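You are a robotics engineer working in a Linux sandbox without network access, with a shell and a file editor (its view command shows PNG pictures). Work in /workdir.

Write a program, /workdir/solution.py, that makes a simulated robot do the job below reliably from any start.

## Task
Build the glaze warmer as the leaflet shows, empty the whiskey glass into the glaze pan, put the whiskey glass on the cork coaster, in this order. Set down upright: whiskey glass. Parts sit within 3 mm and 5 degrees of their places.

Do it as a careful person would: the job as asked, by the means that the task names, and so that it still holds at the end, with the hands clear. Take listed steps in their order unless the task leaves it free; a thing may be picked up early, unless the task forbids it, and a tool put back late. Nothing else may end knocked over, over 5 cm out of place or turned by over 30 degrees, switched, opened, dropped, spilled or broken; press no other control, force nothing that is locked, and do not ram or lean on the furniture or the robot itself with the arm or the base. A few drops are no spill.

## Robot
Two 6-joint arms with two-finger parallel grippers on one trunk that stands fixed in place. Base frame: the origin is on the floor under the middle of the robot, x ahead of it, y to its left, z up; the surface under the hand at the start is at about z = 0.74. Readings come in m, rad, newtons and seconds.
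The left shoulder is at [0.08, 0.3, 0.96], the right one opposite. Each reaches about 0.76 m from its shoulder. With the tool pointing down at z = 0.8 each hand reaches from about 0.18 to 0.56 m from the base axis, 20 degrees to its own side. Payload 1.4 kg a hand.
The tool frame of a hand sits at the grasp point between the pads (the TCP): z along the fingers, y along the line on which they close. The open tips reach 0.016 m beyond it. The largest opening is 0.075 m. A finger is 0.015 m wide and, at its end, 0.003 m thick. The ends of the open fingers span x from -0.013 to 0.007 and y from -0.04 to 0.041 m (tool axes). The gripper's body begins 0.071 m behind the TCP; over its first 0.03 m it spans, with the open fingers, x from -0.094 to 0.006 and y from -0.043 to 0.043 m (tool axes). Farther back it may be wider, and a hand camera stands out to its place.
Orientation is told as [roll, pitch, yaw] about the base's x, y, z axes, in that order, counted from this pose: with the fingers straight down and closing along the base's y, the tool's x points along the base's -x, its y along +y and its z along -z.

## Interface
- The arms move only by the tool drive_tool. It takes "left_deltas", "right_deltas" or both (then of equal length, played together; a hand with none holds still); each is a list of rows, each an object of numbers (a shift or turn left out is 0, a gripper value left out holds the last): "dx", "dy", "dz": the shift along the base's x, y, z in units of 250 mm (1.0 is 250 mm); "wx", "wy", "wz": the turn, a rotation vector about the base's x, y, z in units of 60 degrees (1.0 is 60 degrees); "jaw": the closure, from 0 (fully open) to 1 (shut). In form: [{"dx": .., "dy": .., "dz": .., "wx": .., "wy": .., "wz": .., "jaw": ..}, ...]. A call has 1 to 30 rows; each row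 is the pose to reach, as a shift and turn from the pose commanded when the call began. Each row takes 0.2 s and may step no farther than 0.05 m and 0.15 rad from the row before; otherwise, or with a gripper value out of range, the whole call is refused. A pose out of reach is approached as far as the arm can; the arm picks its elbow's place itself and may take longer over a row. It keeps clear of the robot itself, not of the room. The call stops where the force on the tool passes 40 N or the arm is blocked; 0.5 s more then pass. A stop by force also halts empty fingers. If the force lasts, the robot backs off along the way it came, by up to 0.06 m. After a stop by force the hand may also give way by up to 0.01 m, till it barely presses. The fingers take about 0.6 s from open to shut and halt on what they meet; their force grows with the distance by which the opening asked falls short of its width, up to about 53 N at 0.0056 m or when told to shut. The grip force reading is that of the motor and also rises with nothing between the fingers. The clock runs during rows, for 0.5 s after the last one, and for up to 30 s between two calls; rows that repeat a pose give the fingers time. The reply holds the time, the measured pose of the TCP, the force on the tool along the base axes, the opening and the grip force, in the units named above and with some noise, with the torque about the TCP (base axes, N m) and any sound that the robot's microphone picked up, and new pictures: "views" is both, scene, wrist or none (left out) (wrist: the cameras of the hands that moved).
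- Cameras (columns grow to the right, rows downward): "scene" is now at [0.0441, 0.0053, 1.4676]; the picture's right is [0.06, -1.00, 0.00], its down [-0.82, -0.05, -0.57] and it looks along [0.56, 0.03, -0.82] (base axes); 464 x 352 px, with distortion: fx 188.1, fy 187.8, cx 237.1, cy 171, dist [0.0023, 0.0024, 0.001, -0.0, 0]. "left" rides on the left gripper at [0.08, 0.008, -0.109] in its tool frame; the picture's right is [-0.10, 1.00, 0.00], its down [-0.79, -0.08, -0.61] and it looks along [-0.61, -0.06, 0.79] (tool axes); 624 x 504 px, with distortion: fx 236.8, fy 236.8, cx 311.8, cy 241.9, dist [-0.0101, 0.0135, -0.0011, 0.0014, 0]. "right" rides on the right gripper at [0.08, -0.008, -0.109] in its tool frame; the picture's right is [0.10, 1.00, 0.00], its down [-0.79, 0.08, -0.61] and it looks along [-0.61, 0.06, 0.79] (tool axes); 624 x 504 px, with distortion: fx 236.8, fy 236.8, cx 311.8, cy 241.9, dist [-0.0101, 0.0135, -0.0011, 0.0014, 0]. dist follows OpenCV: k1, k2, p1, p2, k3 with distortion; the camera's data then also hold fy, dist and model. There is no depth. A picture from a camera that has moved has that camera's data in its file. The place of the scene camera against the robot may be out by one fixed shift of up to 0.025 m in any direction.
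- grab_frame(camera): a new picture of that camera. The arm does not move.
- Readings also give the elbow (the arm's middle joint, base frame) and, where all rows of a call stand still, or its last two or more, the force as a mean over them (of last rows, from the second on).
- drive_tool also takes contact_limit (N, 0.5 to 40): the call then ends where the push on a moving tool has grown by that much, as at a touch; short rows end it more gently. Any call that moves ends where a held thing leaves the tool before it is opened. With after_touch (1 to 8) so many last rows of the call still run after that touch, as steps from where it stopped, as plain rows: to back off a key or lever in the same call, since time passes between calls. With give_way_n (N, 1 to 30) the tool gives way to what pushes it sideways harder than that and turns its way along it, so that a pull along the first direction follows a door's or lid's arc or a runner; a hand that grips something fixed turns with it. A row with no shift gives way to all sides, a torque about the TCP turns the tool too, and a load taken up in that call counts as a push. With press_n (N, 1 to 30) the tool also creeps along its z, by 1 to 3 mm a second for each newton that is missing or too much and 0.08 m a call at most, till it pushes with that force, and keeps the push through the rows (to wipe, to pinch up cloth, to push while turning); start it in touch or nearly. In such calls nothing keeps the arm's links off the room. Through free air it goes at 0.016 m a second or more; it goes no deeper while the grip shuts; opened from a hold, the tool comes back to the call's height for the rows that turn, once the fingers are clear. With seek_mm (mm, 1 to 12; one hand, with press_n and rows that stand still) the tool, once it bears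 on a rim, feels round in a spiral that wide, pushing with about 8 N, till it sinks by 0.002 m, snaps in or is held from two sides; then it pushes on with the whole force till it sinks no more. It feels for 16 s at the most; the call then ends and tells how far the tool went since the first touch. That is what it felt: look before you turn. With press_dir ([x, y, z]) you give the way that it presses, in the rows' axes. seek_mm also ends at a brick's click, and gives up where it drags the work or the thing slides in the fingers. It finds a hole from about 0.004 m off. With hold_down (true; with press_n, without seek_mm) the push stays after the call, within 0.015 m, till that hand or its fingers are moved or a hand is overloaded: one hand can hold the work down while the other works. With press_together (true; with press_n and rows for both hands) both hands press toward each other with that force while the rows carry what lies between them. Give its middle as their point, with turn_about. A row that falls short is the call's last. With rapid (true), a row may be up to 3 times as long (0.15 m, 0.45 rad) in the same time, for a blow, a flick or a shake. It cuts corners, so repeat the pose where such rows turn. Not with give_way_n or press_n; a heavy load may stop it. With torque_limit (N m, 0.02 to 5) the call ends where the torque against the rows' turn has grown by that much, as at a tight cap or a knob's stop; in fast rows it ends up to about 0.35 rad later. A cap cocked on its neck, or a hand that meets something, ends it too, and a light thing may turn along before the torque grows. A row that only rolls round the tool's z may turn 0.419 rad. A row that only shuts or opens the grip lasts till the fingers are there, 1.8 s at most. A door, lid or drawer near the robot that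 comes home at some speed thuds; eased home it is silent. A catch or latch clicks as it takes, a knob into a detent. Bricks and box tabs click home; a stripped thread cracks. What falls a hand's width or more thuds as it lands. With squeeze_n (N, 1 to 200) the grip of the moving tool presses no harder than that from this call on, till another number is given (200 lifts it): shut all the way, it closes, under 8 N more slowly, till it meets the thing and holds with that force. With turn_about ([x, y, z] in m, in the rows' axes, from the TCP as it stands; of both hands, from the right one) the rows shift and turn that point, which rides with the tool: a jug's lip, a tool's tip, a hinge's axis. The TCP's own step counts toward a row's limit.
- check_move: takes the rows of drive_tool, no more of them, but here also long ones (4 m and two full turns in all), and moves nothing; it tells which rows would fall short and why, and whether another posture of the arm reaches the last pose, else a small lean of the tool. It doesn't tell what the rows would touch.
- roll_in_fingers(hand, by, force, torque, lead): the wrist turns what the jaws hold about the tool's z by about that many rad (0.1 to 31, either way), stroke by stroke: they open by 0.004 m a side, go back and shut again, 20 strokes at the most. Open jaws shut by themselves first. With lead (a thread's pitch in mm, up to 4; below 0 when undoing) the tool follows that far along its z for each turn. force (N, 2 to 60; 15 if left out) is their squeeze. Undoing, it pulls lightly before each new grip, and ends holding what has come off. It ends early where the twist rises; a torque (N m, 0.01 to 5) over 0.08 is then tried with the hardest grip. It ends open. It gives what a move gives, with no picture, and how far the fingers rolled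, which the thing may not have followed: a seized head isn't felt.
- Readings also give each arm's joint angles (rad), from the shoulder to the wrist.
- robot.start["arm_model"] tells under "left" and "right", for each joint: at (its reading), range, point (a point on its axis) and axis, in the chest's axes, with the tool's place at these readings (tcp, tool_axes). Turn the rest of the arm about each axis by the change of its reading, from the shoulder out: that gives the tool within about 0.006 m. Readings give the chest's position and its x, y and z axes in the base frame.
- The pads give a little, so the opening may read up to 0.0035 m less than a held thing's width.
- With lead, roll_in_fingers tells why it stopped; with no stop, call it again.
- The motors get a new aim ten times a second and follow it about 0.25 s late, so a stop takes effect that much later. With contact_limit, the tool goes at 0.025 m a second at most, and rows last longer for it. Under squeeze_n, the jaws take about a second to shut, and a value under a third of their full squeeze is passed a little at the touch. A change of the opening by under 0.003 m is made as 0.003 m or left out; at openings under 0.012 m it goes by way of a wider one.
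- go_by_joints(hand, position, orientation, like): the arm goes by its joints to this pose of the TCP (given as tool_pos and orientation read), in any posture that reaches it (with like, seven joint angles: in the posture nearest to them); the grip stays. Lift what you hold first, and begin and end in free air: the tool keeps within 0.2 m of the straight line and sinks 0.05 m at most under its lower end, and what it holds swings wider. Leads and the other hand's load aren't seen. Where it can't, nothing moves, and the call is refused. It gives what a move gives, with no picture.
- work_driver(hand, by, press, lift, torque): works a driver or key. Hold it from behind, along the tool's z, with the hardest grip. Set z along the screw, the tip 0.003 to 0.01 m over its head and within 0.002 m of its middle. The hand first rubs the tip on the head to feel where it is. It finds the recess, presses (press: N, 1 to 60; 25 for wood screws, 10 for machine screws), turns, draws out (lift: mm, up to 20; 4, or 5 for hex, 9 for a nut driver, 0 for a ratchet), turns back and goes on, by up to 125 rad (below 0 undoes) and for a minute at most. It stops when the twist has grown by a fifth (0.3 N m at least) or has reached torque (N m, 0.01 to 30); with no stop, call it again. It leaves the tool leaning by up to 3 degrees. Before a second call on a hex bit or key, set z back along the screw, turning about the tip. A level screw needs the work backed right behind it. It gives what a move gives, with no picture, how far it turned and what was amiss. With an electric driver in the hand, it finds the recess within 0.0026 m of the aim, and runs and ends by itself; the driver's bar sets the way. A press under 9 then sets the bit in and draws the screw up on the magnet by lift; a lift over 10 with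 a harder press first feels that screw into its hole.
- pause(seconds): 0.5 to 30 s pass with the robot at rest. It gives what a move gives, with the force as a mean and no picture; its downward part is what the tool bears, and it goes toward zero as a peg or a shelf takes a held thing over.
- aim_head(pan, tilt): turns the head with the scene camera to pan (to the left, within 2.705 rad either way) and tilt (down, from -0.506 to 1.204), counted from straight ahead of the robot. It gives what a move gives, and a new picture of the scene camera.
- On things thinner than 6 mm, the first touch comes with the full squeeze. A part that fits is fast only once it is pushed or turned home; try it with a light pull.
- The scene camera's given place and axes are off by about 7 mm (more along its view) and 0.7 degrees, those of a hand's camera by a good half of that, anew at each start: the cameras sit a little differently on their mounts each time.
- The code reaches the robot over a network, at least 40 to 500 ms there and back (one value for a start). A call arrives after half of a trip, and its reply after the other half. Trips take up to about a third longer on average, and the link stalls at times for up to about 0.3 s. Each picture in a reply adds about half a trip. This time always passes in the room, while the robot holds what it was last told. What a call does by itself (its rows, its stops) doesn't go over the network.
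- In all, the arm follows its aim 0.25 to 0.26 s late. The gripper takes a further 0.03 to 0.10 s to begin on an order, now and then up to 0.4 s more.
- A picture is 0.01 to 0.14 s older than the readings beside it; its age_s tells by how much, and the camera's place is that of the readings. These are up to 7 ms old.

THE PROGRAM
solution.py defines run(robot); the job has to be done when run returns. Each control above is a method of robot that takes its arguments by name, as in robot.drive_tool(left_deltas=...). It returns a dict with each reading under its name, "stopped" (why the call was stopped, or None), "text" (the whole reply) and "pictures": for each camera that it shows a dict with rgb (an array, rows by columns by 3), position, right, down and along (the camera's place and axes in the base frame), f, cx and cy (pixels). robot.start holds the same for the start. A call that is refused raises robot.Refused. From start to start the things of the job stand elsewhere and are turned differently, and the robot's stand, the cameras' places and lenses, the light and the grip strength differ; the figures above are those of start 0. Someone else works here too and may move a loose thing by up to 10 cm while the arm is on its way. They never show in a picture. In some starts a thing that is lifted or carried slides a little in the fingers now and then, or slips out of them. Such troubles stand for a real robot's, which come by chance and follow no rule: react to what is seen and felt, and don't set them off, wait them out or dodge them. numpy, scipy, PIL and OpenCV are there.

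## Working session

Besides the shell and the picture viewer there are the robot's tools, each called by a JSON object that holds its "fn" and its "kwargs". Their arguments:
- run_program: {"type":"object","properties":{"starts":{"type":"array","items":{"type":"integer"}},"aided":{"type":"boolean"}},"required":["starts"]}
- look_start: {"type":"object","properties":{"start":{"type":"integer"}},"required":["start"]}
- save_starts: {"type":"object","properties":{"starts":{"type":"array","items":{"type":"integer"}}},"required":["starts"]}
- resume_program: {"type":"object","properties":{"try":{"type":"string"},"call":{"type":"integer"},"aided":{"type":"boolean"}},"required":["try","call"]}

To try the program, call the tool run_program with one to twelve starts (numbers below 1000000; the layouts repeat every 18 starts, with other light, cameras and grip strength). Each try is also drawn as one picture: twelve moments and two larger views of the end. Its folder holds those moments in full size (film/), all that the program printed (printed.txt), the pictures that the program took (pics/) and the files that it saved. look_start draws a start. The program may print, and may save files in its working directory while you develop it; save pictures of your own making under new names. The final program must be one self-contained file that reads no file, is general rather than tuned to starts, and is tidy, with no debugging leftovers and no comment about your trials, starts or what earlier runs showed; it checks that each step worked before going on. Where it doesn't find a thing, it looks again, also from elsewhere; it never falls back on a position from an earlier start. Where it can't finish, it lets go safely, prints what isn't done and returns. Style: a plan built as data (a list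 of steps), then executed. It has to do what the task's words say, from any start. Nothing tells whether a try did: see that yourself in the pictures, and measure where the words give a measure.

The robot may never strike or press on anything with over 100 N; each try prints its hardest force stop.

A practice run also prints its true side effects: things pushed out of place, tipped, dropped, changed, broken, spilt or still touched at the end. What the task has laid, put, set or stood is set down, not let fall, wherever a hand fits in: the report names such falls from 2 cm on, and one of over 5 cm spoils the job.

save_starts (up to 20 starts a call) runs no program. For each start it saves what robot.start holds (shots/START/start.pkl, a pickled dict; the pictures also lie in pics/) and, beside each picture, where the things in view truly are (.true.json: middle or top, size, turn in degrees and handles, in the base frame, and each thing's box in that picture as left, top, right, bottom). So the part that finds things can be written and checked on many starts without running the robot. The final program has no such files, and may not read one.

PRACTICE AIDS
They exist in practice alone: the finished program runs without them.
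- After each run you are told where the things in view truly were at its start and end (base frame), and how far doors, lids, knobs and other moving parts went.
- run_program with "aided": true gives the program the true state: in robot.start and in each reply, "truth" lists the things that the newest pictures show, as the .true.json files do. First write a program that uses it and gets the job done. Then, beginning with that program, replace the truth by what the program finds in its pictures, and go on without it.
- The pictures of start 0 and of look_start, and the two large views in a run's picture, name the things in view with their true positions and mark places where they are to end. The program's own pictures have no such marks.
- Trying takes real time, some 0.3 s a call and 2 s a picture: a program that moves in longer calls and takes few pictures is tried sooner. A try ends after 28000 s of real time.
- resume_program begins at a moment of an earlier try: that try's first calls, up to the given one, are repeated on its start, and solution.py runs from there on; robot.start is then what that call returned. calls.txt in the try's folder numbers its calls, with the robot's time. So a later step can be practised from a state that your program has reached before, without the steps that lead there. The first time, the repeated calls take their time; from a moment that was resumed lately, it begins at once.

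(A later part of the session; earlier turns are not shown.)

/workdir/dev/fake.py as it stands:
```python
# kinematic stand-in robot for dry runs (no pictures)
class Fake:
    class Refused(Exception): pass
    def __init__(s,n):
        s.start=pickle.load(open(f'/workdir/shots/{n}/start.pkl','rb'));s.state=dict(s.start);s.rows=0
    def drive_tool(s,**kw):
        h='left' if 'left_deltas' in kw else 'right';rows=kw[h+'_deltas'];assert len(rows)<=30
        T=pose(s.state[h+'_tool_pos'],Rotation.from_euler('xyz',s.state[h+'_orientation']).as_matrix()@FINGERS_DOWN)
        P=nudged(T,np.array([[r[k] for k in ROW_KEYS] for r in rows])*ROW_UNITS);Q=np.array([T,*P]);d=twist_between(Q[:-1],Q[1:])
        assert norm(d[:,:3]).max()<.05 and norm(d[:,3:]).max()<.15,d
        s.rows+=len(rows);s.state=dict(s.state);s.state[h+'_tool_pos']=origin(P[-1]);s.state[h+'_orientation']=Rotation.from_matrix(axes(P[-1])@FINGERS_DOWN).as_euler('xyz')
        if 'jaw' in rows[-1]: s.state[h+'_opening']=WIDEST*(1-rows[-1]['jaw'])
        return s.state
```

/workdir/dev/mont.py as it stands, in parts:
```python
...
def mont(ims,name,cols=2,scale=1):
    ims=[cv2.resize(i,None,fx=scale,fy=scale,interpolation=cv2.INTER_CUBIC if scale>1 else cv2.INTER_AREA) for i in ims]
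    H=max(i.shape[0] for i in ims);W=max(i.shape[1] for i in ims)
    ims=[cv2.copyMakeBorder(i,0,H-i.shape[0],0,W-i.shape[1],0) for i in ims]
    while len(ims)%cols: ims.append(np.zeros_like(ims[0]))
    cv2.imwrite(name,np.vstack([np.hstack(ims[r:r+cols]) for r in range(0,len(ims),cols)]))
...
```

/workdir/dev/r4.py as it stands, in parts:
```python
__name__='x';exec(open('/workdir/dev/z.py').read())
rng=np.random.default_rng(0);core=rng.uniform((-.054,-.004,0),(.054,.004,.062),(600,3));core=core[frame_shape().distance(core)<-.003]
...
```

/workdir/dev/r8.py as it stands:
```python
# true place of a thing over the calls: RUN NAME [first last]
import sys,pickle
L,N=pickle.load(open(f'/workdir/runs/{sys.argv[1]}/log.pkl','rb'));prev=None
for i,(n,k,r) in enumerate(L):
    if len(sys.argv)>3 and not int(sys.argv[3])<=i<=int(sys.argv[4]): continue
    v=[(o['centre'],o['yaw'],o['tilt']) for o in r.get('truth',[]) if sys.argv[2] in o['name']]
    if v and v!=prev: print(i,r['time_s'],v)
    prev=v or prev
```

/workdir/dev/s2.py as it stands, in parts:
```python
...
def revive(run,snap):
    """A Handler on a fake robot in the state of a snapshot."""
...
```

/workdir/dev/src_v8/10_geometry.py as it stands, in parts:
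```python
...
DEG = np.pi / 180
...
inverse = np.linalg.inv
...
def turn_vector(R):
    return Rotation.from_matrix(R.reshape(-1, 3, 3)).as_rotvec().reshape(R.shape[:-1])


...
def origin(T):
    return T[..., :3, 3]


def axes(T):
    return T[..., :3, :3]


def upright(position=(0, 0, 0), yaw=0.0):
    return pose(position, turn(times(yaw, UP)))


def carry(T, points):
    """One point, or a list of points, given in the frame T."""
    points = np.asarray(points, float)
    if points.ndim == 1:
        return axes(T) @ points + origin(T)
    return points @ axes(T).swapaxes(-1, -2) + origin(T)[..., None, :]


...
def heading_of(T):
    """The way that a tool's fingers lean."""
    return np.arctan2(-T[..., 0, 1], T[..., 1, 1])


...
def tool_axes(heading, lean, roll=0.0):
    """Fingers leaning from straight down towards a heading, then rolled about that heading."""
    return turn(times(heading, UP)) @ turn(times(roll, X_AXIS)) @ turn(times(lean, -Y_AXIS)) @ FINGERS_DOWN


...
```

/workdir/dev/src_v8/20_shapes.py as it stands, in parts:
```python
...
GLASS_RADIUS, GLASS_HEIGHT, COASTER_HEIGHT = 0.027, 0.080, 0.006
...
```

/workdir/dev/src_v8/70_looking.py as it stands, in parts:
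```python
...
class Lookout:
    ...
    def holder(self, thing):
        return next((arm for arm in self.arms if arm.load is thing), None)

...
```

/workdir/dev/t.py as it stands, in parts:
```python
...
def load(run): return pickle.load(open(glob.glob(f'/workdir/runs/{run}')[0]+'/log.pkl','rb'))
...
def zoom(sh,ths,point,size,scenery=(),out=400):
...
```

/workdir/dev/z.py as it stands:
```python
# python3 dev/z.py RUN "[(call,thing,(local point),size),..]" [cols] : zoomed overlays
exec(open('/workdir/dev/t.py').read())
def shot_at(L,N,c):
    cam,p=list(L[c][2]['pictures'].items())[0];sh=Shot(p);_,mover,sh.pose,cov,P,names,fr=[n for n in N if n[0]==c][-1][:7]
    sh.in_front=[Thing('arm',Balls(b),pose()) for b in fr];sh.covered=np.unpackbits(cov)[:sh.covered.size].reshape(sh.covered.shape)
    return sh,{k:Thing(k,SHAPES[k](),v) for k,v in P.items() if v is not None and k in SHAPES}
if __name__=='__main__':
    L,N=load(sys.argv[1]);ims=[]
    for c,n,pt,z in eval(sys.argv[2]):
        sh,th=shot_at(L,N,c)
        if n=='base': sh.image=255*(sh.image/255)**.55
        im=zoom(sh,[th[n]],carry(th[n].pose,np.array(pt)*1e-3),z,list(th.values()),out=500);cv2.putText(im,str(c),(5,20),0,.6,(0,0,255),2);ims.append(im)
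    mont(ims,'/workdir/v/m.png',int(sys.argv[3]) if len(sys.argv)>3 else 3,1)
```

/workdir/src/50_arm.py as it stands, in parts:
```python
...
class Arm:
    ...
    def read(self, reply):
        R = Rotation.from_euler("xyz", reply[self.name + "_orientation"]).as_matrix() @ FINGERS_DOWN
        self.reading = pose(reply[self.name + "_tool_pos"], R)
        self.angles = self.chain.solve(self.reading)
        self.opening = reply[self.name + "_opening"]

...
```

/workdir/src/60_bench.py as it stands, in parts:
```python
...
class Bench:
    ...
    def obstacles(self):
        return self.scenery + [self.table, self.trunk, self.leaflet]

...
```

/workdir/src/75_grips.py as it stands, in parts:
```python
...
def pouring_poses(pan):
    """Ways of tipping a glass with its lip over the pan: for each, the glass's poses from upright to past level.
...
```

{"fn": "run_program", "kwargs": {"starts": [207,208,209,214,206,198,201,205], "aided": true}}

```text
start 207: the program ran to its end; ended at 920 s after 314 calls; force stops 0; side effects: none; picture: runs/022_start207/film.png
truly, at the start (base frame, m): fuel can middle [0.436, -0.18, 0.772], turned 86.0 degrees; side frame middle [0.408, -0.315, 0.797], turned 0.0 degrees; side frame middle [0.456, -0.315, 0.797], turned 0.0 degrees; top plate middle [0.612, -0.32, 0.774], turned -90.0 degrees; glaze pan middle [0.583, 0.18, 0.787], turned 41.0 degrees; whiskey glass middle [0.376, -0.091, 0.792], turned -118.0 degrees; cork coaster middle [0.389, 0.111, 0.755], turned 103.0 degrees; white prep board middle [0.542, -0.135, 0.754], turned -90.0 degrees; warmer base middle [0.602, -0.135, 0.76], turned -90.0 degrees
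truly, at the end (base frame, m): fuel can middle [0.602, -0.135, 0.778], turned 95.0 degrees; side frame middle [0.602, -0.075, 0.8], turned 90.0 degrees; top plate middle [0.602, -0.135, 0.837], turned -90.0 degrees; glaze pan middle [0.569, -0.104, 0.877], turned 136.0 degrees; whiskey glass middle [0.39, 0.111, 0.798], turned -55.0 degrees; cork coaster middle [0.389, 0.111, 0.755], turned 103.0 degrees
   [25] STOPPED stopped in row 8 (right hand): the held thing left the tool; the commanded pose is now the measured one
Trouble trying to put the fuel can into the recess of the base: [25] the right hand was stopped: stopped in row 8 (right hand): the held thing left the tool; the commanded pose is now the measured one
   [74] STOPPED stopped in row 8 (right hand): the held thing left the tool; the commanded pose is now the measured one
Trouble trying to stand a side frame in the left holes: [74] the right hand was stopped: stopped in row 8 (right hand): the held thing left the tool; the commanded pose is now the measured one
calls 314 sim time 920.0 cpu 110.7

start 208: the program ran to its end; ended at 597 s after 230 calls; force stops 0; side effects: none; picture: runs/022_start208/film.png
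truly, at the start (base frame, m): fuel can middle [0.385, -0.041, 0.772], turned -46.0 degrees; side frame middle [0.408, -0.165, 0.797], turned 0.0 degrees; side frame middle [0.456, -0.165, 0.797], turned 0.0 degrees; top plate middle [0.612, -0.17, 0.774], turned -90.0 degrees; glaze pan middle [0.568, 0.2, 0.794], turned -180.0 degrees; whiskey glass middle [0.414, 0.057, 0.792], turned -175.0 degrees; cork coaster middle [0.42, 0.247, 0.755], turned -90.0 degrees; white prep board middle [0.542, 0.015, 0.754], turned -90.0 degrees; warmer base middle [0.602, 0.015, 0.76], turned -90.0 degrees
truly, at the end (base frame, m): fuel can middle [0.602, 0.014, 0.778], turned -53.0 degrees; side frame middle [0.602, -0.045, 0.8], turned -90.0 degrees; side frame middle [0.602, 0.075, 0.8], turned 90.0 degrees; top plate middle [0.602, 0.015, 0.837], turned -91.0 degrees; glaze pan middle [0.571, 0.045, 0.877], turned 135.0 degrees; whiskey glass middle [0.421, 0.241, 0.798], turned 162.0 degrees; cork coaster middle [0.421, 0.247, 0.755], turned -90.0 degrees
calls 230 sim time 596.8 cpu 61.9

start 209: the program ran to its end; ended at 743 s after 257 calls; force stops 0; side effects: none; picture: runs/022_start209/film.png
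truly, at the start (base frame, m): fuel can middle [0.298, -0.167, 0.772], turned 94.0 degrees; side frame middle [0.308, -0.265, 0.797], turned 0.0 degrees; side frame middle [0.356, -0.265, 0.797], turned 0.0 degrees; top plate middle [0.512, -0.27, 0.774], turned -90.0 degrees; glaze pan middle [0.468, 0.1, 0.794], turned -180.0 degrees; whiskey glass middle [0.327, 0.015, 0.792], turned -90.0 degrees; cork coaster middle [0.287, 0.112, 0.755], turned -70.0 degrees; white prep board middle [0.442, -0.085, 0.754], turned -90.0 degrees; warmer base middle [0.502, -0.085, 0.76], turned -90.0 degrees; glaze warmer leaflet middle [0.743, -0.085, 0.873], turned -88.0 degrees
truly, at the end (base frame, m): fuel can middle [0.501, -0.084, 0.778], turned 104.0 degrees; side frame middle [0.502, -0.025, 0.8], turned -90.0 degrees; top plate middle [0.502, -0.085, 0.837], turned -90.0 degrees; glaze pan middle [0.47, -0.053, 0.877], turned 135.0 degrees; whiskey glass middle [0.286, 0.112, 0.798], turned -70.0 degrees; cork coaster middle [0.287, 0.112, 0.755], turned -70.0 degrees
Trouble trying to stand a side frame in the left holes: [48] no longer in place: near frame
Trouble trying to stand a side frame in the left holes: [56] no longer in place: near frame
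Trouble trying to stand a side frame in the left holes: [64] no longer in place: near frame
Trouble trying to stand a side frame in the left holes: [72] no longer in place: near frame
calls 257 sim time 742.5 cpu 99.1

start 214: the program ran to its end; ended at 601 s after 224 calls; force stops 0; side effects: none; picture: runs/022_start214/film.png
truly, at the start (base frame, m): fuel can middle [0.501, 0.094, 0.772], turned 20.0 degrees; side frame middle [0.358, -0.215, 0.797], turned 0.0 degrees; side frame middle [0.406, -0.215, 0.797], turned 0.0 degrees; top plate middle [0.562, -0.22, 0.774], turned -90.0 degrees; glaze pan middle [0.54, 0.289, 0.784], turned 105.0 degrees; whiskey glass middle [0.377, 0.065, 0.792], turned -90.0 degrees; cork coaster middle [0.37, 0.197, 0.755], turned -90.0 degrees; white prep board middle [0.492, -0.035, 0.754], turned -90.0 degrees; warmer base middle [0.552, -0.035, 0.76], turned -90.0 degrees
truly, at the end (base frame, m): fuel can middle [0.552, -0.036, 0.778], turned 20.0 degrees; side frame middle [0.552, -0.095, 0.8], turned -90.0 degrees; side frame middle [0.553, 0.025, 0.8], turned -90.0 degrees; top plate middle [0.552, -0.035, 0.837], turned -90.0 degrees; glaze pan middle [0.519, -0.004, 0.877], turned 135.0 degrees; whiskey glass middle [0.371, 0.199, 0.798], turned -90.0 degrees; cork coaster middle [0.37, 0.197, 0.755], turned -90.0 degrees
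calls 224 sim time 600.7 cpu 59.0

start 206: the program ran to its end; ended at 717 s after 239 calls; force stops 0; side effects: none; picture: runs/022_start206/film.png
truly, at the start (base frame, m): fuel can middle [0.287, -0.152, 0.772], turned 171.0 degrees; side frame middle [0.308, -0.265, 0.797], turned 0.0 degrees; side frame middle [0.356, -0.265, 0.797], turned 0.0 degrees; top plate middle [0.512, -0.27, 0.774], turned -90.0 degrees; glaze pan middle [0.468, 0.1, 0.794], turned -180.0 degrees; whiskey glass middle [0.316, 0.06, 0.792], turned -179.0 degrees; cork coaster middle [0.304, 0.203, 0.753], turned 0.0 degrees; white prep board middle [0.442, -0.085, 0.754], turned -90.0 degrees; warmer base middle [0.502, -0.085, 0.76], turned -90.0 degrees; glaze warmer leaflet middle [0.768, -0.063, 0.873], turned -101.0 degrees
truly, at the end (base frame, m): fuel can middle [0.501, -0.084, 0.778], turned -178.0 degrees; side frame middle [0.502, -0.145, 0.8], turned -90.0 degrees; side frame middle [0.501, -0.025, 0.8], turned -90.0 degrees; top plate middle [0.501, -0.085, 0.837], turned -89.0 degrees; glaze pan middle [0.471, -0.055, 0.877], turned 135.0 degrees; whiskey glass middle [0.304, 0.183, 0.798], turned -177.0 degrees; cork coaster middle [0.305, 0.181, 0.755], turned 1.0 degrees
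calls 239 sim time 717.2 cpu 65.5

start 198: the program ran to its end; ended at 819 s after 308 calls; force stops 0; side effects: none; picture: runs/022_start198/film.png
truly, at the start (base frame, m): fuel can middle [0.361, -0.005, 0.772], turned -108.0 degrees; side frame middle [0.308, -0.165, 0.797], turned 0.0 degrees; side frame middle [0.356, -0.165, 0.797], turned 0.0 degrees; top plate middle [0.512, -0.17, 0.774], turned -90.0 degrees; glaze pan middle [0.482, 0.343, 0.784], turned 85.0 degrees; whiskey glass middle [0.303, 0.127, 0.792], turned -143.0 degrees; cork coaster middle [0.294, 0.284, 0.755], turned 160.0 degrees; warmer base middle [0.502, 0.015, 0.76], turned -90.0 degrees; white prep board middle [0.442, 0.015, 0.754], turned -90.0 degrees
truly, at the end (base frame, m): fuel can middle [0.502, 0.015, 0.778], turned -108.0 degrees; side frame middle [0.502, 0.075, 0.8], turned 90.0 degrees; side frame middle [0.501, -0.045, 0.8], turned 90.0 degrees; top plate middle [0.501, 0.015, 0.837], turned -90.0 degrees; glaze pan middle [0.47, 0.046, 0.877], turned 135.0 degrees; whiskey glass middle [0.297, 0.285, 0.798], turned -133.0 degrees; cork coaster middle [0.294, 0.283, 0.755], turned 160.0 degrees
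   [56] STOPPED stopped in row 8 (left hand): the held thing left the tool; the commanded pose is now the measured one
Trouble trying to stand a side frame in the left holes: [56] the left hand was stopped: stopped in row 8 (left hand): the held thing left the tool; the commanded pose is now the measured one
Trouble trying to empty the whiskey glass into the pan: [213] the glass cannot be tipped as it is held
Trouble trying to empty the whiskey glass into the pan: [247] the glass cannot be tipped as it is held
calls 308 sim time 819.0 cpu 105.8

start 201: the program ran to its end; ended at 698 s after 265 calls; force stops 0; side effects: none; picture: runs/022_start201/film.png
truly, at the start (base frame, m): fuel can middle [0.329, -0.084, 0.772], turned 12.0 degrees; side frame middle [0.358, -0.215, 0.797], turned 0.0 degrees; side frame middle [0.406, -0.215, 0.797], turned 0.0 degrees; top plate middle [0.562, -0.22, 0.774], turned -90.0 degrees; glaze pan middle [0.496, 0.193, 0.794], turned -89.0 degrees; whiskey glass middle [0.423, -0.052, 0.792], turned -24.0 degrees; cork coaster middle [0.37, 0.197, 0.755], turned -90.0 degrees; white prep board middle [0.492, -0.035, 0.754], turned -90.0 degrees; warmer base middle [0.552, -0.035, 0.76], turned -90.0 degrees
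truly, at the end (base frame, m): fuel can middle [0.552, -0.036, 0.778], turned 14.0 degrees; side frame middle [0.552, 0.025, 0.8], turned -90.0 degrees; top plate middle [0.552, -0.035, 0.837], turned -90.0 degrees; glaze pan middle [0.519, -0.003, 0.877], turned 136.0 degrees; whiskey glass middle [0.372, 0.199, 0.798], turned 17.0 degrees; cork coaster middle [0.37, 0.197, 0.755], turned -90.0 degrees
Trouble trying to set the pan between the plate's pins, handle to the near left: [189] the pan sits off its place
calls 265 sim time 697.5 cpu 66.5

start 205: the program ran to its end; ended at 611 s after 225 calls; force stops 0; side effects: none; picture: runs/022_start205/film.png
truly, at the start (base frame, m): fuel can middle [0.427, -0.11, 0.772], turned -16.0 degrees; side frame middle [0.358, -0.265, 0.797], turned 0.0 degrees; side frame middle [0.406, -0.265, 0.797], turned 0.0 degrees; top plate middle [0.562, -0.27, 0.774], turned -90.0 degrees; glaze pan middle [0.539, 0.161, 0.794], turned 91.0 degrees; whiskey glass middle [0.422, 0.025, 0.792], turned -105.0 degrees; cork coaster middle [0.363, 0.183, 0.755], turned 68.0 degrees; white prep board middle [0.492, -0.085, 0.754], turned -90.0 degrees; warmer base middle [0.552, -0.085, 0.76], turned -90.0 degrees
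truly, at the end (base frame, m): fuel can middle [0.552, -0.085, 0.778], turned -29.0 degrees; side frame middle [0.553, -0.145, 0.8], turned -90.0 degrees; side frame middle [0.552, -0.025, 0.8], turned -90.0 degrees; top plate middle [0.553, -0.085, 0.837], turned -90.0 degrees; glaze pan middle [0.521, -0.054, 0.877], turned 136.0 degrees; whiskey glass middle [0.423, 0.025, 0.792], turned -105.0 degrees; cork coaster middle [0.363, 0.183, 0.755], turned 68.0 degrees
Trouble trying to put the fuel can into the recess of the base: [25] the right hand was held up at the can
Trouble trying to put the fuel can into the recess of the base: [28] no longer in place: can
Trouble trying to empty the whiskey glass into the pan: [209] the right hand has no clear way
Trouble trying to empty the whiskey glass into the pan: [209] the right hand has no clear way
Trouble trying to empty the whiskey glass into the pan: [209] the right hand has no clear way
Trouble trying to empty the whiskey glass into the pan: [209] the right hand has no clear way
Trouble trying to empty the whiskey glass into the pan: [209] the right hand has no clear way
Trouble trying to empty the whiskey glass into the pan: [209] the right hand has no clear way
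Not done: empty the whiskey glass into the pan
Not done: set the whiskey glass on the coaster
calls 225 sim time 610.6 cpu 76.3
```

```bash
cd /workdir; export OMP_NUM_THREADS=1 OPENBLAS_NUM_THREADS=1; python3 dev/stat.py 022; grep -v "  fit" runs/022_start205/dbg.txt | awk -F'[][]' '$2>=190' | cut -c1-170 | head -40; echo; grep -v "  fit" runs/022_start198/dbg.txt | awk -F'[][]' '$2>=198 && $2<262' | cut -c1-150 | head -60
```

```text
022_start198 can 0.0/0/0/0 frame+1 0.0/0/0/0 frame-1 1.0/0/0/0 plate 1.0/-0/0/0 pan 0.7/-0/0/0 glass 3.6/43/0
022_start201 can 1.0/0/-0/0 frame+1 0.0/0/0/0 frame-1 1.0/0/0/0 plate 0.0/-0/0/0 pan 1.5/-0/1/0 glass 2.8/43/0
022_start205 can 0.0/0/0/0 frame+1 0.0/0/0/0 frame-1 1.0/0/0/0 plate 1.0/-0/0/0 pan 1.0/-0/1/0 glass 169.0/37/0
022_start206 can 1.4/0/0/0 frame+1 1.0/0/0/0 frame-1 0.0/0/0/0 plate 1.0/-0/1/0 pan 1.5/-0/0/0 glass 2.2/43/0
022_start207 can 0.0/0/-0/0 frame+1 0.0/0/0/0 frame-1 0.0/0/0/0 plate 0.0/-0/0/0 pan 1.0/-0/1/0 glass 1.0/43/0
022_start208 can 1.0/0/0/0 frame+1 0.0/0/0/0 frame-1 0.0/0/0/0 plate 0.0/-0/-1/0 pan 1.5/-0/0/0 glass 6.0/43/0
022_start209 can 1.4/0/-0/0 frame+1 0.0/0/0/0 frame-1 0.0/0/0/0 plate 0.0/-0/0/0 pan 0.8/-0/0/0 glass 1.0/43/0
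022_start214 can 1.0/0/-0/0 frame+1 1.0/0/0/0 frame-1 0.0/0/0/0 plate 0.0/-0/0/0 pan 1.6/-0/0/0 glass 2.2/43/0
[190] ease left () (-0.9 0.3 0.7 mm, 0.6 0.0 0.2 deg) F [-1.7, 2.4, 1.3]
[191] fingers left 0.0297 0.0 [0.3, -0.3, 0.6]
[196]    truth glaze pan [0.521, -0.054, 0.877] 136.0 0 [0.835, 0.92]
[196] ===== see that the coaster lies level t 523.8
[196] ===== empty the whiskey glass into the pan t 523.8
[200] fingers right 0.0749 0.1 [1.0, -0.1, -0.2]
[202] ease right () err (-1.3 -1.2 -0.3 mm, 0.2 0.0 -0.1 deg) F [-0.9, -0.1, -0.5]
[205] ease right () err (-1.2 0.2 0.3 mm, -0.1 0.2 0.1 deg) F [1.3, 0.0, -1.3]
[206] fingers right 0.0525 32.3 [0.3, 0.0, 0.2]
[207] ease right (-2.0,) err (0.1 0.3 1.1 mm, 0.2 0.1 -0.1 deg) F [-0.8, -0.9, -1.2]
[209] measured 
[209] TROUBLE the right hand has no clear way
[209] TROUBLE the right hand has no clear way
[209] TROUBLE the right hand has no clear way
[209] TROUBLE the right hand has no clear way
[209] TROUBLE the right hand has no clear way
[209] TROUBLE the right hand has no clear way
[209] -- seat glass right grip z-lean 61
[211] ease right () (0.2 0.8 70.1 mm, 0.2 -0.2 0.2 deg) F [-0.4, 0.0, -1.7]
[214] measured (-1.9 0.6 68.9 mm, 0.6 -0.8 0.3 deg)
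[215] ease right () (-0.8 -0.1 9.8 mm, 0.1 -0.2 0.1 deg) F [0.9, -0.5, -1.9]
[217] measured (-0.4 0.3 9.4 mm, -0.3 -0.2 0.1 deg)
[218] ease right () (0.8 -0.0 2.1 mm, 0.1 -0.3 -0.2 deg) F [0.4, 0.4, -1.1]
[219] ease right (3.5,) (0.7 0.0 1.0 mm, 0.2 -0.5 -0.3 deg) F [0.6, 0.6, 1.4]
[221] measured (1.5 0.3 1.7 mm, 0.1 -0.6 -0.3 deg)
[222] fingers right 0.0749 0.1 [0.3, -0.5, 0.3]

[201] fingers right 0.0749 0.1 [0.6, -0.7, 1.4]
[203] ease right () err (-0.4 -1.0 -1.9 mm, 0.0 0.0 -0.5 deg) F [0.3, -0.1, -0.4]
[206] ease right () err (0.2 0.1 1.3 mm, 0.2 -0.1 -0.1 deg) F [0.3, 0.5, -0.8]
[207] fingers right 0.0516 31.1 [-0.8, -0.2, -0.3]
[208] ease right (-2.0,) err (0.4 0.5 1.6 mm, 0.0 0.1 -0.2 deg) F [0.9, 0.1, -1.5]
[210] measured 
[212] ease right () err (-1.8 2.9 0.6 mm, 0.6 1.2 -0.5 deg) F [-0.7, 0.4, -1.8]
[213] measured 
[213] TROUBLE the glass cannot be tipped as it is held
[213] -- seat glass right grip z-lean 57
[215] ease right () (-0.9 -5.2 62.4 mm, -1.1 -0.3 0.5 deg) F [0.0, 0.3, -2.6]
[218] measured (-0.2 -5.8 61.2 mm, -2.1 0.5 0.5 deg)
[219] ease right () (-0.4 -0.6 6.6 mm, 0.2 -0.3 0.1 deg) F [-0.6, -0.9, -1.7]
[221] measured (-0.2 -1.8 7.3 mm, -1.1 0.1 0.1 deg)
[222] ease right () (0.7 1.8 2.5 mm, 0.4 -0.4 -0.2 deg) F [-0.7, 0.9, -2.1]
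[223] ease right (3.5,) (1.9 1.5 1.8 mm, 0.4 -0.6 0.1 deg) F [-0.4, 0.0, 1.6]
[225] measured (1.2 1.0 1.9 mm, -0.5 -0.4 0.1 deg)
[226] fingers right 0.0749 0.1 [-0.3, -0.6, -0.1]
[231]    truth whiskey glass [0.321, 0.038, 0.792] -144.0 0 [0.752, 0.832]
[235] fingers left 0.0749 0.0 [0.4, 0.6, -0.4]
[237] ease left () err (-2.2 1.7 -0.1 mm, -0.2 0.1 0.2 deg) F [-0.5, 1.0, -0.3]
[240] ease left () err (0.2 0.5 0.6 mm, -0.3 -0.0 0.3 deg) F [-0.1, -0.2, 0.1]
[241] fingers left 0.0521 30.3 [0.4, 0.5, 0.1]
[242] ease left (-2.0,) err (1.1 0.4 1.1 mm, -0.2 -0.3 0.1 deg) F [-0.3, 0.1, -1.4]
[244] measured 
[246] ease left () err (-0.4 -0.4 -1.0 mm, 0.0 0.5 0.7 deg) F [-0.3, 0.2, -0.8]
[247] measured 
[247] TROUBLE the glass cannot be tipped as it is held
[247] -- seat glass left grip z-lean 57
[249] ease left () (-1.6 -0.9 60.1 mm, -0.3 0.2 -0.3 deg) F [0.1, -0.3, -1.8]
[252] measured (-1.8 -0.9 60.0 mm, -0.6 0.2 -0.3 deg)
[253] ease left () (-0.4 -0.2 8.2 mm, -0.4 -0.4 -0.3 deg) F [-0.4, -0.3, -2.3]
[255] measured (-2.3 -6.6 8.7 mm, -0.4 0.0 -0.1 deg)
[256] ease left () (-0.9 0.1 4.9 mm, 0.1 0.2 -0.1 deg) F [-0.6, 0.0, -2.3]
[257] ease left () (0.9 -1.3 1.9 mm, -0.2 -0.1 -0.2 deg) F [0.1, -0.5, -1.5]
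[258] ease left (3.5,) (0.8 -0.9 1.4 mm, -0.4 -0.4 -0.0 deg) F [-0.3, 0.3, 2.3]
[260] measured (1.3 -1.4 2.0 mm, -0.3 -0.3 -0.1 deg)
[261] fingers left 0.0749 0.1 [-0.2, -0.6, -0.4]
```

View /workdir/runs/022_start205/film.png

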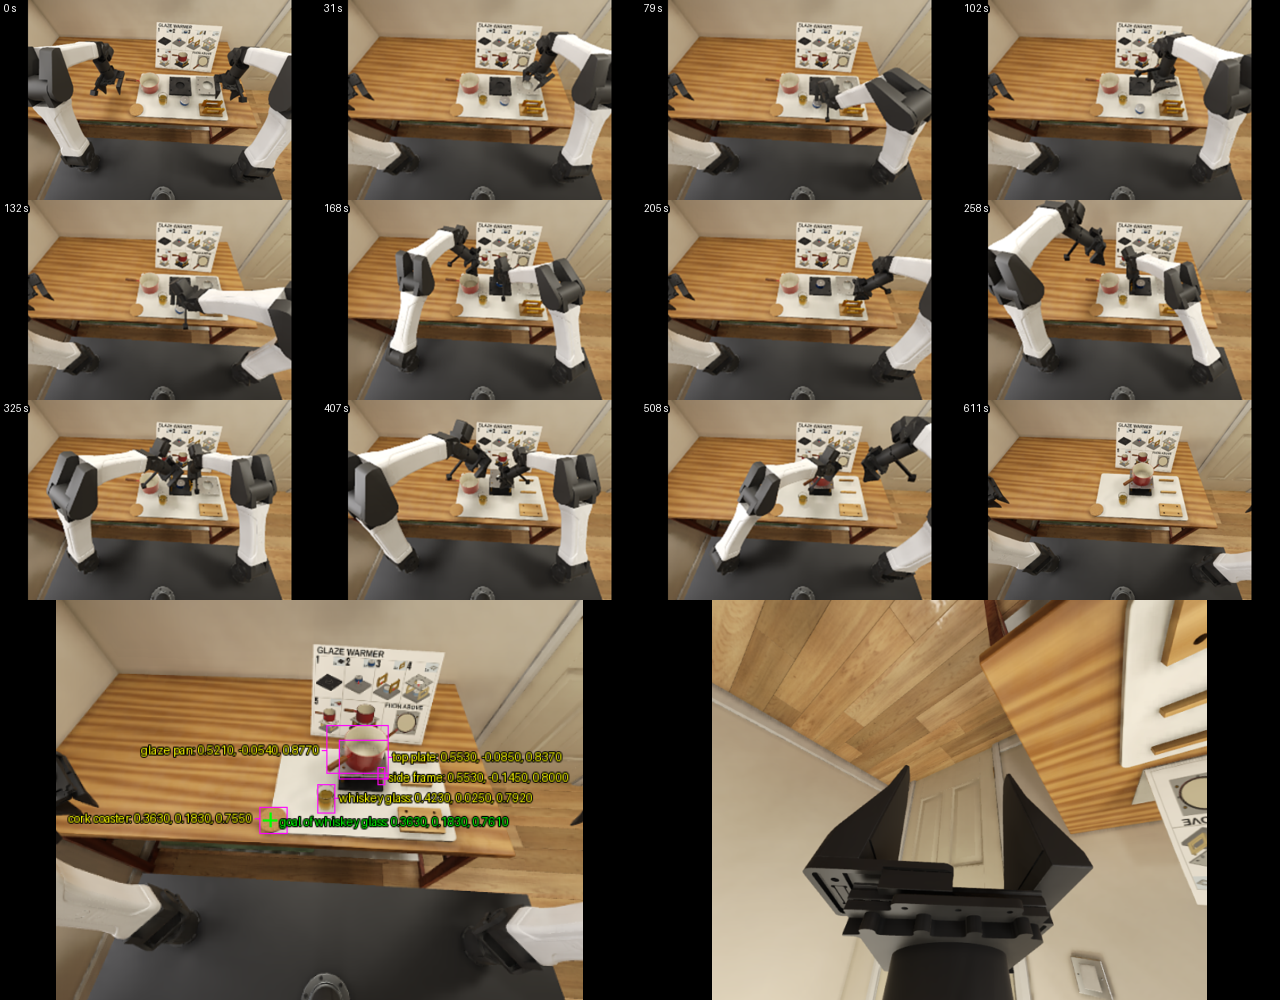

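```bash
cd /workdir; export OMP_NUM_THREADS=1 OPENBLAS_NUM_THREADS=1; grep "^\[2\(10\|13\|44\|47\|78\|8[0-9]\)\]" runs/022_start198/dbg.txt | cut -c1-190 | head -24; echo; grep "^\[\(40\|48\|56\|64\|72\|80\)\].*\(near\|TROUB\|camera\)" runs/022_start209/dbg.txt | cut -c1-170; grep "search near" runs/022_start209/dbg.txt; echo; grep "^\[1\(7[6-9]\|8[0-9]\)\]" runs/022_start201/dbg.txt | grep "pan\|ease\|meas\|fing" | cut -c1-170
```

```text
[210]   fit [210] camera share 0.76 of 42 (1.6 -0.6 -1.1 mm, -0.1 0.1 -0.0 deg) sd (1.0 0.8 0.9 mm, 0.1 0.1 0.2 deg)
[210]   fit [210] camera share 0.79 of 42 (2.6 -0.8 -0.9 mm, -0.2 0.1 0.1 deg) sd (1.1 1.1 1.1 mm, 0.2 0.2 0.3 deg)
[210]   fit [210] glass share 0.82 of 35 (-0.3 -0.6 0.2 mm, 0.8 -0.3 -0.0 deg) sd (0.4 0.4 0.1 mm, 0.4 0.5 0.8 deg)
[210] measured 
[213]   fit [213] camera share 1.00 of 8 (-0.0 0.2 0.2 mm, 0.0 0.0 -0.0 deg) sd (1.6 1.5 1.4 mm, 0.1 0.2 0.2 deg)
[213]   fit [213] camera share 1.00 of 8 (-0.0 0.2 0.2 mm, 0.0 0.0 -0.0 deg) sd (1.6 1.5 1.4 mm, 0.1 0.2 0.2 deg)
[213]   fit [213] glass share 0.88 of 34 (1.5 2.6 -0.3 mm, 2.7 -1.6 -0.1 deg) sd (0.4 0.4 0.1 mm, 0.6 0.5 0.8 deg)
[213] measured 
[213] TROUBLE the glass cannot be tipped as it is held
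[213] -- seat glass right grip z-lean 57
[244]   fit [244] camera share 0.64 of 74 (0.7 1.3 -1.3 mm, 0.2 0.1 0.0 deg) sd (1.0 0.7 1.0 mm, 0.1 0.2 0.1 deg)
[244]   fit [244] camera share 0.63 of 74 (0.8 1.0 -0.8 mm, 0.3 0.2 0.1 deg) sd (1.3 1.0 1.4 mm, 0.2 0.2 0.2 deg)
[244]   fit [244] camera share 0.00 of 10 (-0.0 0.0 0.0 mm, 0.0 0.0 0.0 deg) sd (1.8 1.8 1.8 mm, 0.2 0.2 0.2 deg)
[244]   fit [244] glass share 0.91 of 35 (0.9 -0.6 -0.1 mm, -0.6 -0.6 0.0 deg) sd (0.3 0.4 0.1 mm, 0.5 0.5 0.8 deg)
[244] measured 
[247]   fit [247] camera share 1.00 of 16 (-0.0 -0.2 0.2 mm, -0.0 0.0 0.0 deg) sd (1.7 1.5 1.4 mm, 0.2 0.2 0.2 deg)
[247]   fit [247] glass share 0.93 of 34 (1.4 -2.9 -0.6 mm, -4.0 -2.0 0.0 deg) sd (0.3 0.4 0.1 mm, 0.5 0.5 0.8 deg)
[247] measured 
[247] TROUBLE the glass cannot be tipped as it is held
[247] -- seat glass left grip z-lean 57
[278]   fit [278] camera share 0.55 of 66 (-0.5 -1.7 0.3 mm, -0.0 0.1 0.0 deg) sd (0.8 1.0 0.7 mm, 0.1 0.2 0.2 deg)
[278]   fit [278] camera share 0.67 of 65 (-0.4 -4.6 0.6 mm, -0.0 0.3 0.2 deg) sd (1.3 1.3 1.0 mm, 0.2 0.3 0.3 deg)
[278]   fit [278] glass share 0.92 of 34 (-0.7 2.8 1.8 mm, -0.3 -0.5 0.0 deg) sd (0.3 0.4 0.1 mm, 0.4 0.5 0.8 deg)
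[278] measured 

[48]   fit [48] camera share 0.98 of 232 (0.3 0.8 -0.9 mm, -0.2 -0.0 -0.2 deg) sd (0.6 0.6 0.3 mm, 0.1 0.1 0.0 deg)
[48]   fit [48] near frame share 0.31 of 65 (-2.3 0.4 0.0 mm, -0.0 0.0 -0.2 deg) sd (0.4 3.4 1.0 mm, 0.5 0.4 0.3 deg)
[48] TROUBLE no longer in place: near frame
[56]   fit [56] camera share 0.98 of 234 (0.3 0.0 -0.5 mm, -0.2 0.0 -0.2 deg) sd (0.6 0.6 0.3 mm, 0.1 0.1 0.0 deg)
[56]   fit [56] near frame share 0.33 of 66 (0.2 -0.2 0.0 mm, 0.0 -0.0 0.2 deg) sd (0.4 3.4 1.0 mm, 0.5 0.4 0.3 deg)
[56] TROUBLE no longer in place: near frame
[64]   fit [64] camera share 0.98 of 236 (0.4 0.1 -0.2 mm, -0.2 -0.0 -0.1 deg) sd (0.6 0.6 0.3 mm, 0.1 0.1 0.0 deg)
[64]   fit [64] near frame share 0.31 of 66 (-0.0 -0.2 0.0 mm, 0.0 0.0 0.2 deg) sd (0.4 3.5 1.0 mm, 0.5 0.4 0.3 deg)
[64] TROUBLE no longer in place: near frame
[72]   fit [72] camera share 0.98 of 233 (0.3 0.1 -0.1 mm, -0.1 0.0 -0.2 deg) sd (0.6 0.6 0.3 mm, 0.1 0.1 0.0 deg)
[72]   fit [72] near frame share 0.33 of 67 (0.1 -0.0 0.1 mm, 0.0 -0.0 0.1 deg) sd (0.4 3.4 1.0 mm, 0.5 0.4 0.3 deg)
[72] TROUBLE no longer in place: near frame
[80]   fit [80] camera share 0.98 of 231 (0.4 -0.2 -0.1 mm, -0.2 0.0 -0.2 deg) sd (0.6 0.6 0.3 mm, 0.1 0.1 0.0 deg)
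[80]   fit [80] near frame share 0.36 of 67 (0.3 -0.4 0.1 mm, 0.0 -0.1 0.3 deg) sd (0.4 3.3 1.0 mm, 0.5 0.4 0.3 deg)
[54] search near frame (array([ 0.3105, -0.266 ,  0.7669]), -90, 0)
[62] search near frame (array([ 0.3106, -0.2657,  0.7669]), -90, 0)
[70] search near frame (array([ 0.3105, -0.2657,  0.7671]), -90, 0)
[78] search near frame (array([ 0.3105, -0.2658,  0.767 ]), -90, 0)

[176] ease left () (-1.5 -0.1 13.9 mm, -0.0 0.4 -0.0 deg) F [-0.9, 0.0, -4.2]
[177] ease left () (0.1 -0.1 5.4 mm, 0.0 -0.2 0.0 deg) F [-0.2, 0.9, -3.0]
[178] ease left (5.3,) (0.4 0.5 1.0 mm, 0.1 -0.7 -0.4 deg) F [-1.4, 0.4, 0.4]
[180]   fit [179, 180] pan share 0.65 of 150 (1.0 -0.9 0.4 mm, -0.3 -0.4 -0.4 deg) sd (0.2 0.2 0.1 mm, 0.1 0.1 0.3 deg)
[180]   fit [179, 180] pan share 0.66 of 150 (0.9 -0.9 0.4 mm, -0.3 -0.4 -0.6 deg) sd (0.2 0.2 0.1 mm, 0.1 0.1 0.3 deg)
[180]   fit [180] pan share 0.68 of 89 (-0.2 0.1 -0.5 mm, -0.1 0.1 -0.1 deg) sd (0.8 0.7 0.9 mm, 0.2 0.2 0.3 deg)
[180] measured (1.2 -0.4 0.9 mm, -0.2 -1.0 -0.9 deg)
[181] ease left () (1.2 -0.9 1.0 mm, -0.5 -1.0 -0.8 deg) F [-1.6, 0.0, 0.1]
[182] ease left () (1.1 -0.9 1.2 mm, -0.6 -1.2 -0.8 deg) F [-0.6, 0.8, 0.0]
[183] ease left () (0.6 -0.7 0.9 mm, -0.8 -1.3 -0.8 deg) F [-1.3, 0.2, 0.9]
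[184] fingers left 0.0303 0.1 [-0.2, 0.0, 0.5]
[189]   fit [186, 189] pan share 0.84 of 231 (0.3 -2.3 -0.9 mm, 0.8 1.2 6.7 deg) sd (0.3 0.3 0.3 mm, 0.2 0.2 0.1 deg)
[189] TROUBLE the pan sits off its place
```

```bash
cd /workdir; export OMP_NUM_THREADS=1 OPENBLAS_NUM_THREADS=1; python3 dev/r8.py 022_start201 pan | cut -c1-100 | head -24; grep "\] pan share\|search pan" runs/022_start201/dbg.txt | awk -F'[][]' '$2>=150 && $2<180 || $2<12' | cut -c1-170 | head -24;  cat > /tmp/a.py <<'E'
__name__='x';exec(open('/workdir/dev/z.py').read())
ims=[]
for run,c,nm,pt,sz in [('022_start209',48,'near frame',(0,0,.03),.16),('022_start198',210,'glass',(0,0,.04),.13),('022_start198',213,'glass',(0,0,.04),.13),('022_start198',247,'glass',(0,0,.04),.13)]:
    L,N=load(run);n=[n for n in N if n[0]==c and n[1]==nm][0]
    sh,th=shot_at(L,[n],c)
    im=zoom(sh,[th[nm]],carry(th[nm].pose,pt),sz,list(th.values()),out=450);cv2.putText(im,'%d'%c,(5,20),0,.5,(0,0,255),2);ims.append(im)
mont(ims,'/workdir/v/m.png',4,1)
E
python3 /tmp/a.py && echo ok
```

```text
0 0.0 [([0.496, 0.193, 0.794], -89.0, 0)]
160 422.6 [([0.496, 0.19, 0.795], -84.0, 0)]
162 428.4 [([0.499, 0.187, 0.845], -84.0, 2)]
164 436.6 [([0.51, 0.07, 0.92], -179.0, 6)]
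165 439.5 [([0.516, 0.0, 0.922], 142.0, 6)]
166 442.6 [([0.514, -0.002, 0.917], 142.0, 6)]
170 452.4 [([0.516, -0.006, 0.888], 141.0, 2)]
171 455.5 [([0.517, -0.008, 0.894], 141.0, 1)]
174 461.5 [([0.517, -0.008, 0.89], 142.0, 1)]
175 464.6 [([0.518, -0.008, 0.894], 142.0, 1)]
176 467.7 [([0.517, -0.008, 0.89], 142.0, 2)]
177 470.7 [([0.518, -0.009, 0.881], 142.0, 1)]
178 473.8 [([0.518, -0.009, 0.878], 141.0, 1)]
181 479.9 [([0.518, -0.009, 0.878], 141.0, 2)]
183 486.1 [([0.517, -0.009, 0.878], 141.0, 2)]
184 487.4 [([0.518, -0.01, 0.877], 141.0, 0)]
199 523.6 [([0.519, -0.009, 0.878], 140.0, 0)]
200 526.6 [([0.518, -0.01, 0.879], 140.0, 1)]
201 529.2 [([0.512, -0.011, 0.924], 140.0, 3)]
202 530.0 [([0.513, -0.011, 0.924], 140.0, 3)]
203 531.9 [([0.516, -0.006, 0.919], 135.0, 2)]
204 534.9 [([0.515, -0.005, 0.922], 135.0, 2)]
208 544.4 [([0.518, -0.005, 0.892], 135.0, 0)]
209 547.5 [([0.519, -0.003, 0.893], 135.0, 0)]
[153]   fit [153] pan share 0.94 of 127 (-0.1 0.1 0.4 mm, -0.0 0.1 -0.0 deg) sd (0.3 0.4 0.3 mm, 0.2 0.2 0.2 deg)
[157]   fit [157] pan share 0.87 of 100 (1.0 0.3 0.5 mm, -0.1 -0.2 -0.1 deg) sd (0.3 0.3 0.1 mm, 0.1 0.1 0.1 deg)
[163]   fit [163] pan share 0.59 of 62 (-0.3 -4.0 -1.9 mm, -0.9 -0.9 0.5 deg) sd (0.2 0.3 0.4 mm, 0.2 0.4 0.4 deg)
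[163]   fit [163] pan share 0.68 of 61 (-0.0 -4.5 -1.0 mm, -0.7 -1.8 -1.1 deg) sd (0.2 0.2 0.3 mm, 0.1 0.4 0.3 deg)
[169]   fit [168, 169] pan share 0.55 of 158 (-0.1 0.4 -0.1 mm, 0.5 -0.5 -0.1 deg) sd (0.2 0.2 0.1 mm, 0.1 0.1 0.5 deg)
[169]   fit [168, 169] pan share 0.61 of 163 (0.1 0.1 -0.1 mm, 0.9 -1.0 4.7 deg) sd (0.2 0.2 0.2 mm, 0.2 0.1 0.3 deg)
[173]   fit [172, 173] pan share 0.59 of 150 (-0.3 -0.1 -0.3 mm, 0.1 0.1 -0.8 deg) sd (0.2 0.2 0.1 mm, 0.1 0.1 0.4 deg)
[173]   fit [172, 173] pan share 0.63 of 151 (-0.3 -0.2 -0.3 mm, 0.1 0.1 -1.6 deg) sd (0.2 0.2 0.1 mm, 0.1 0.1 0.3 deg)
ok
```

View /workdir/v/m.png

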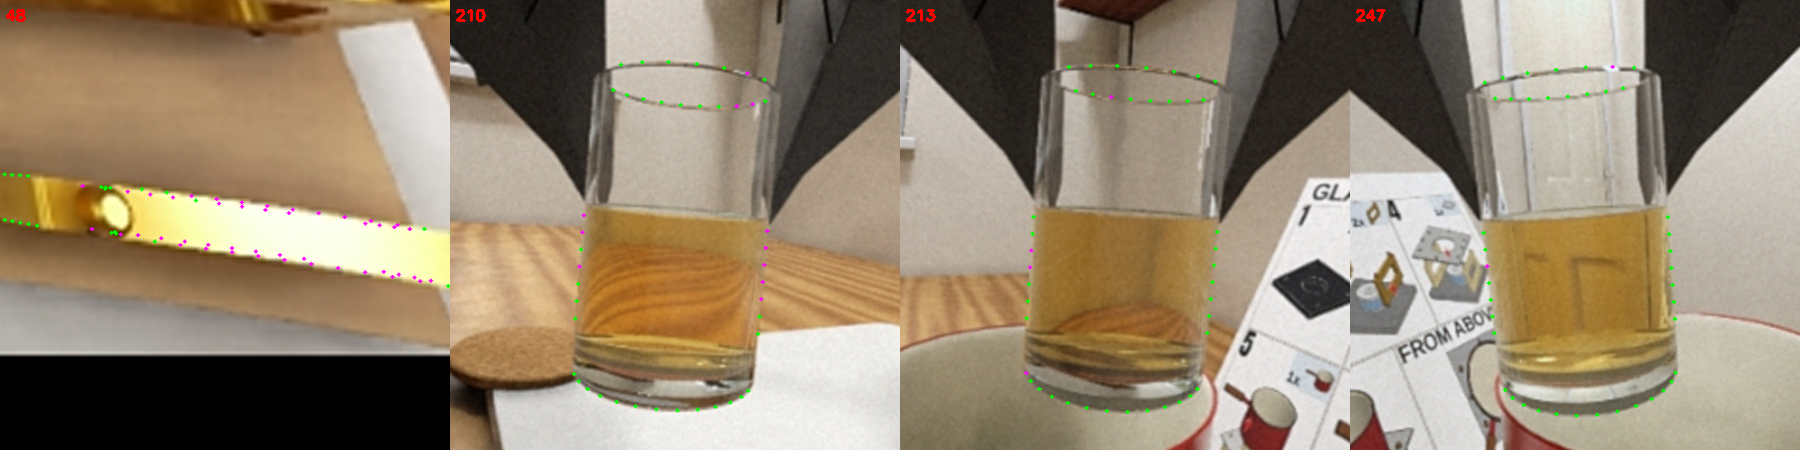

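```bash
cd /workdir; grep -v "  fit" runs/022_start201/dbg.txt | awk -F'[][]' '$2>=150 && $2<170' | cut -c1-150; export OMP_NUM_THREADS=1 OPENBLAS_NUM_THREADS=1; python3 dev/r8.py 022_start198 glass 200 250 | cut -c1-100 | head -16
```

```text
[150]    truth top plate [0.552, -0.035, 0.837] -90.0 0 [0.831, 0.844]
[150] ===== set the pan between the plate's pins, handle to the near left t 395.4
[154] fingers left 0.0300 0.1 [-0.8, 0.0, 0.7]
[156] ease left () err (-1.8 0.4 -0.6 mm, -0.1 -0.1 0.5 deg) F [0.0, -0.7, -0.7]
[159] ease left () err (-1.3 0.1 -0.7 mm, -0.2 -0.0 0.0 deg) F [0.2, 0.0, 0.9]
[160] fingers left 0.0067 55.6 [-0.1, 0.6, 1.2]
[161] ease left (-3.8,) err (-2.1 0.6 0.4 mm, 0.1 0.4 -0.0 deg) F [-0.3, -0.2, -3.1]
[163] measured 
[163] -- seat pan left grip z-lean 49
[166] ease left () (-6.7 7.2 36.8 mm, 1.5 6.0 1.3 deg) F [0.5, 0.1, -3.2]
[169] measured (-7.2 8.1 36.3 mm, 2.1 5.5 1.3 deg)
200 523.5 [([0.303, 0.127, 0.792], -143.0, 0)]
207 540.2 [([0.304, 0.127, 0.792], -143.0, 0)]
209 545.8 [([0.301, 0.122, 0.847], -143.0, 2)]
210 546.6 [([0.301, 0.123, 0.847], -143.0, 2)]
211 552.5 [([0.508, -0.032, 0.972], -145.0, 3)]
212 555.5 [([0.508, -0.032, 0.97], -145.0, 3)]
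214 570.8 [([0.321, 0.033, 0.856], -144.0, 1)]
215 573.8 [([0.32, 0.03, 0.852], -144.0, 2)]
216 578.4 [([0.32, 0.031, 0.853], -144.0, 2)]
219 583.9 [([0.319, 0.035, 0.798], -144.0, 1)]
222 589.5 [([0.32, 0.037, 0.793], -145.0, 2)]
223 592.5 [([0.32, 0.038, 0.792], -144.0, 1)]
226 596.5 [([0.321, 0.038, 0.792], -144.0, 0)]
242 640.0 [([0.321, 0.038, 0.792], -145.0, 0)]
243 642.7 [([0.318, 0.041, 0.847], -145.0, 2)]
245 648.5 [([0.511, 0.064, 0.968], -139.0, 4)]
```

```bash
cd /workdir; export OMP_NUM_THREADS=1 OPENBLAS_NUM_THREADS=1; cat > /tmp/a.py <<'E'
__name__='x';exec(open('/workdir/dev/s2.py').read())
S=pickle.load(open('/workdir/runs/022_start198/snaps.pkl','rb'));print([s['call'] for s in S])
for k,s in enumerate(S):
  if s['call'] in (213,247):
    L,j=revive('022_start198',k);b=j.bench;glass=b['glass'];arm=j.holder(glass);grip=inverse(arm.load_in_tool);pan=b['pan'];obstacles=b.obstacles
    print(arm.name,origin(grip),turn_vector(axes(grip)@tool_axes(heading_of(grip),58*DEG).T)/DEG)
    paths = pouring_poses(pan.pose) @ upright(yaw=-heading_of(grip)) @ grip
    slack = arm.slack(paths[:, ::2]).min(1)
    roomiest = np.argsort(-slack)[:400]
    paths, slack = paths[roomiest], slack[roomiest]
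    gaps = arm.gaps(paths[:, ::2].reshape(-1, 4, 4), 2 * GLASS_RADIUS, obstacles, glass, inverse(grip))
    gaps = gaps.reshape(len(paths), -1, len(obstacles), 2).min(1)
    print((slack>.03).sum(),np.nonzero((slack>.03)&(gaps.min((1,2))>.005))[0])
    for i in np.argsort(-np.where(slack>.03,gaps.min((1,2)),-1))[:6]:
        kk=np.unravel_index(gaps[i].argmin(),gaps[i].shape);print(i,roomiest[i]//24*10,(roomiest[i]//8)%3,roomiest[i]%8,round(slack[i],2),round(gaps[i].min()*1e3,1),obstacles[kk[0]].name,kk[1])
E
python3 /tmp/a.py
```

```text
[2, 44, 56, 97, 129, 162, 197, 197, 213, 247, 288]
right [0.0006 0.0015 0.0561] [-3.5205  1.8774 -0.0047]
53 []
16 110 2 3 0.21 4.3 pan 1
9 100 2 3 0.24 4.3 pan 1
26 120 1 3 0.19 2.0 pan 1
38 90 2 3 0.14 2.0 pan 1
15 130 1 2 0.22 0.0 pan 1
0 100 2 2 0.35 0.0 pan 1
left [ 0.0003 -0.0011  0.0567] [4.6932 2.5521 0.0064]
59 []
12 40 2 3 0.24 2.9 pan 1
11 30 2 3 0.26 2.9 pan 1
34 60 1 3 0.14 2.9 pan 1
54 250 0 4 0.06 2.5 pan 1
4 260 0 4 0.28 2.5 pan 1
16 270 0 4 0.22 2.5 pan 1
```

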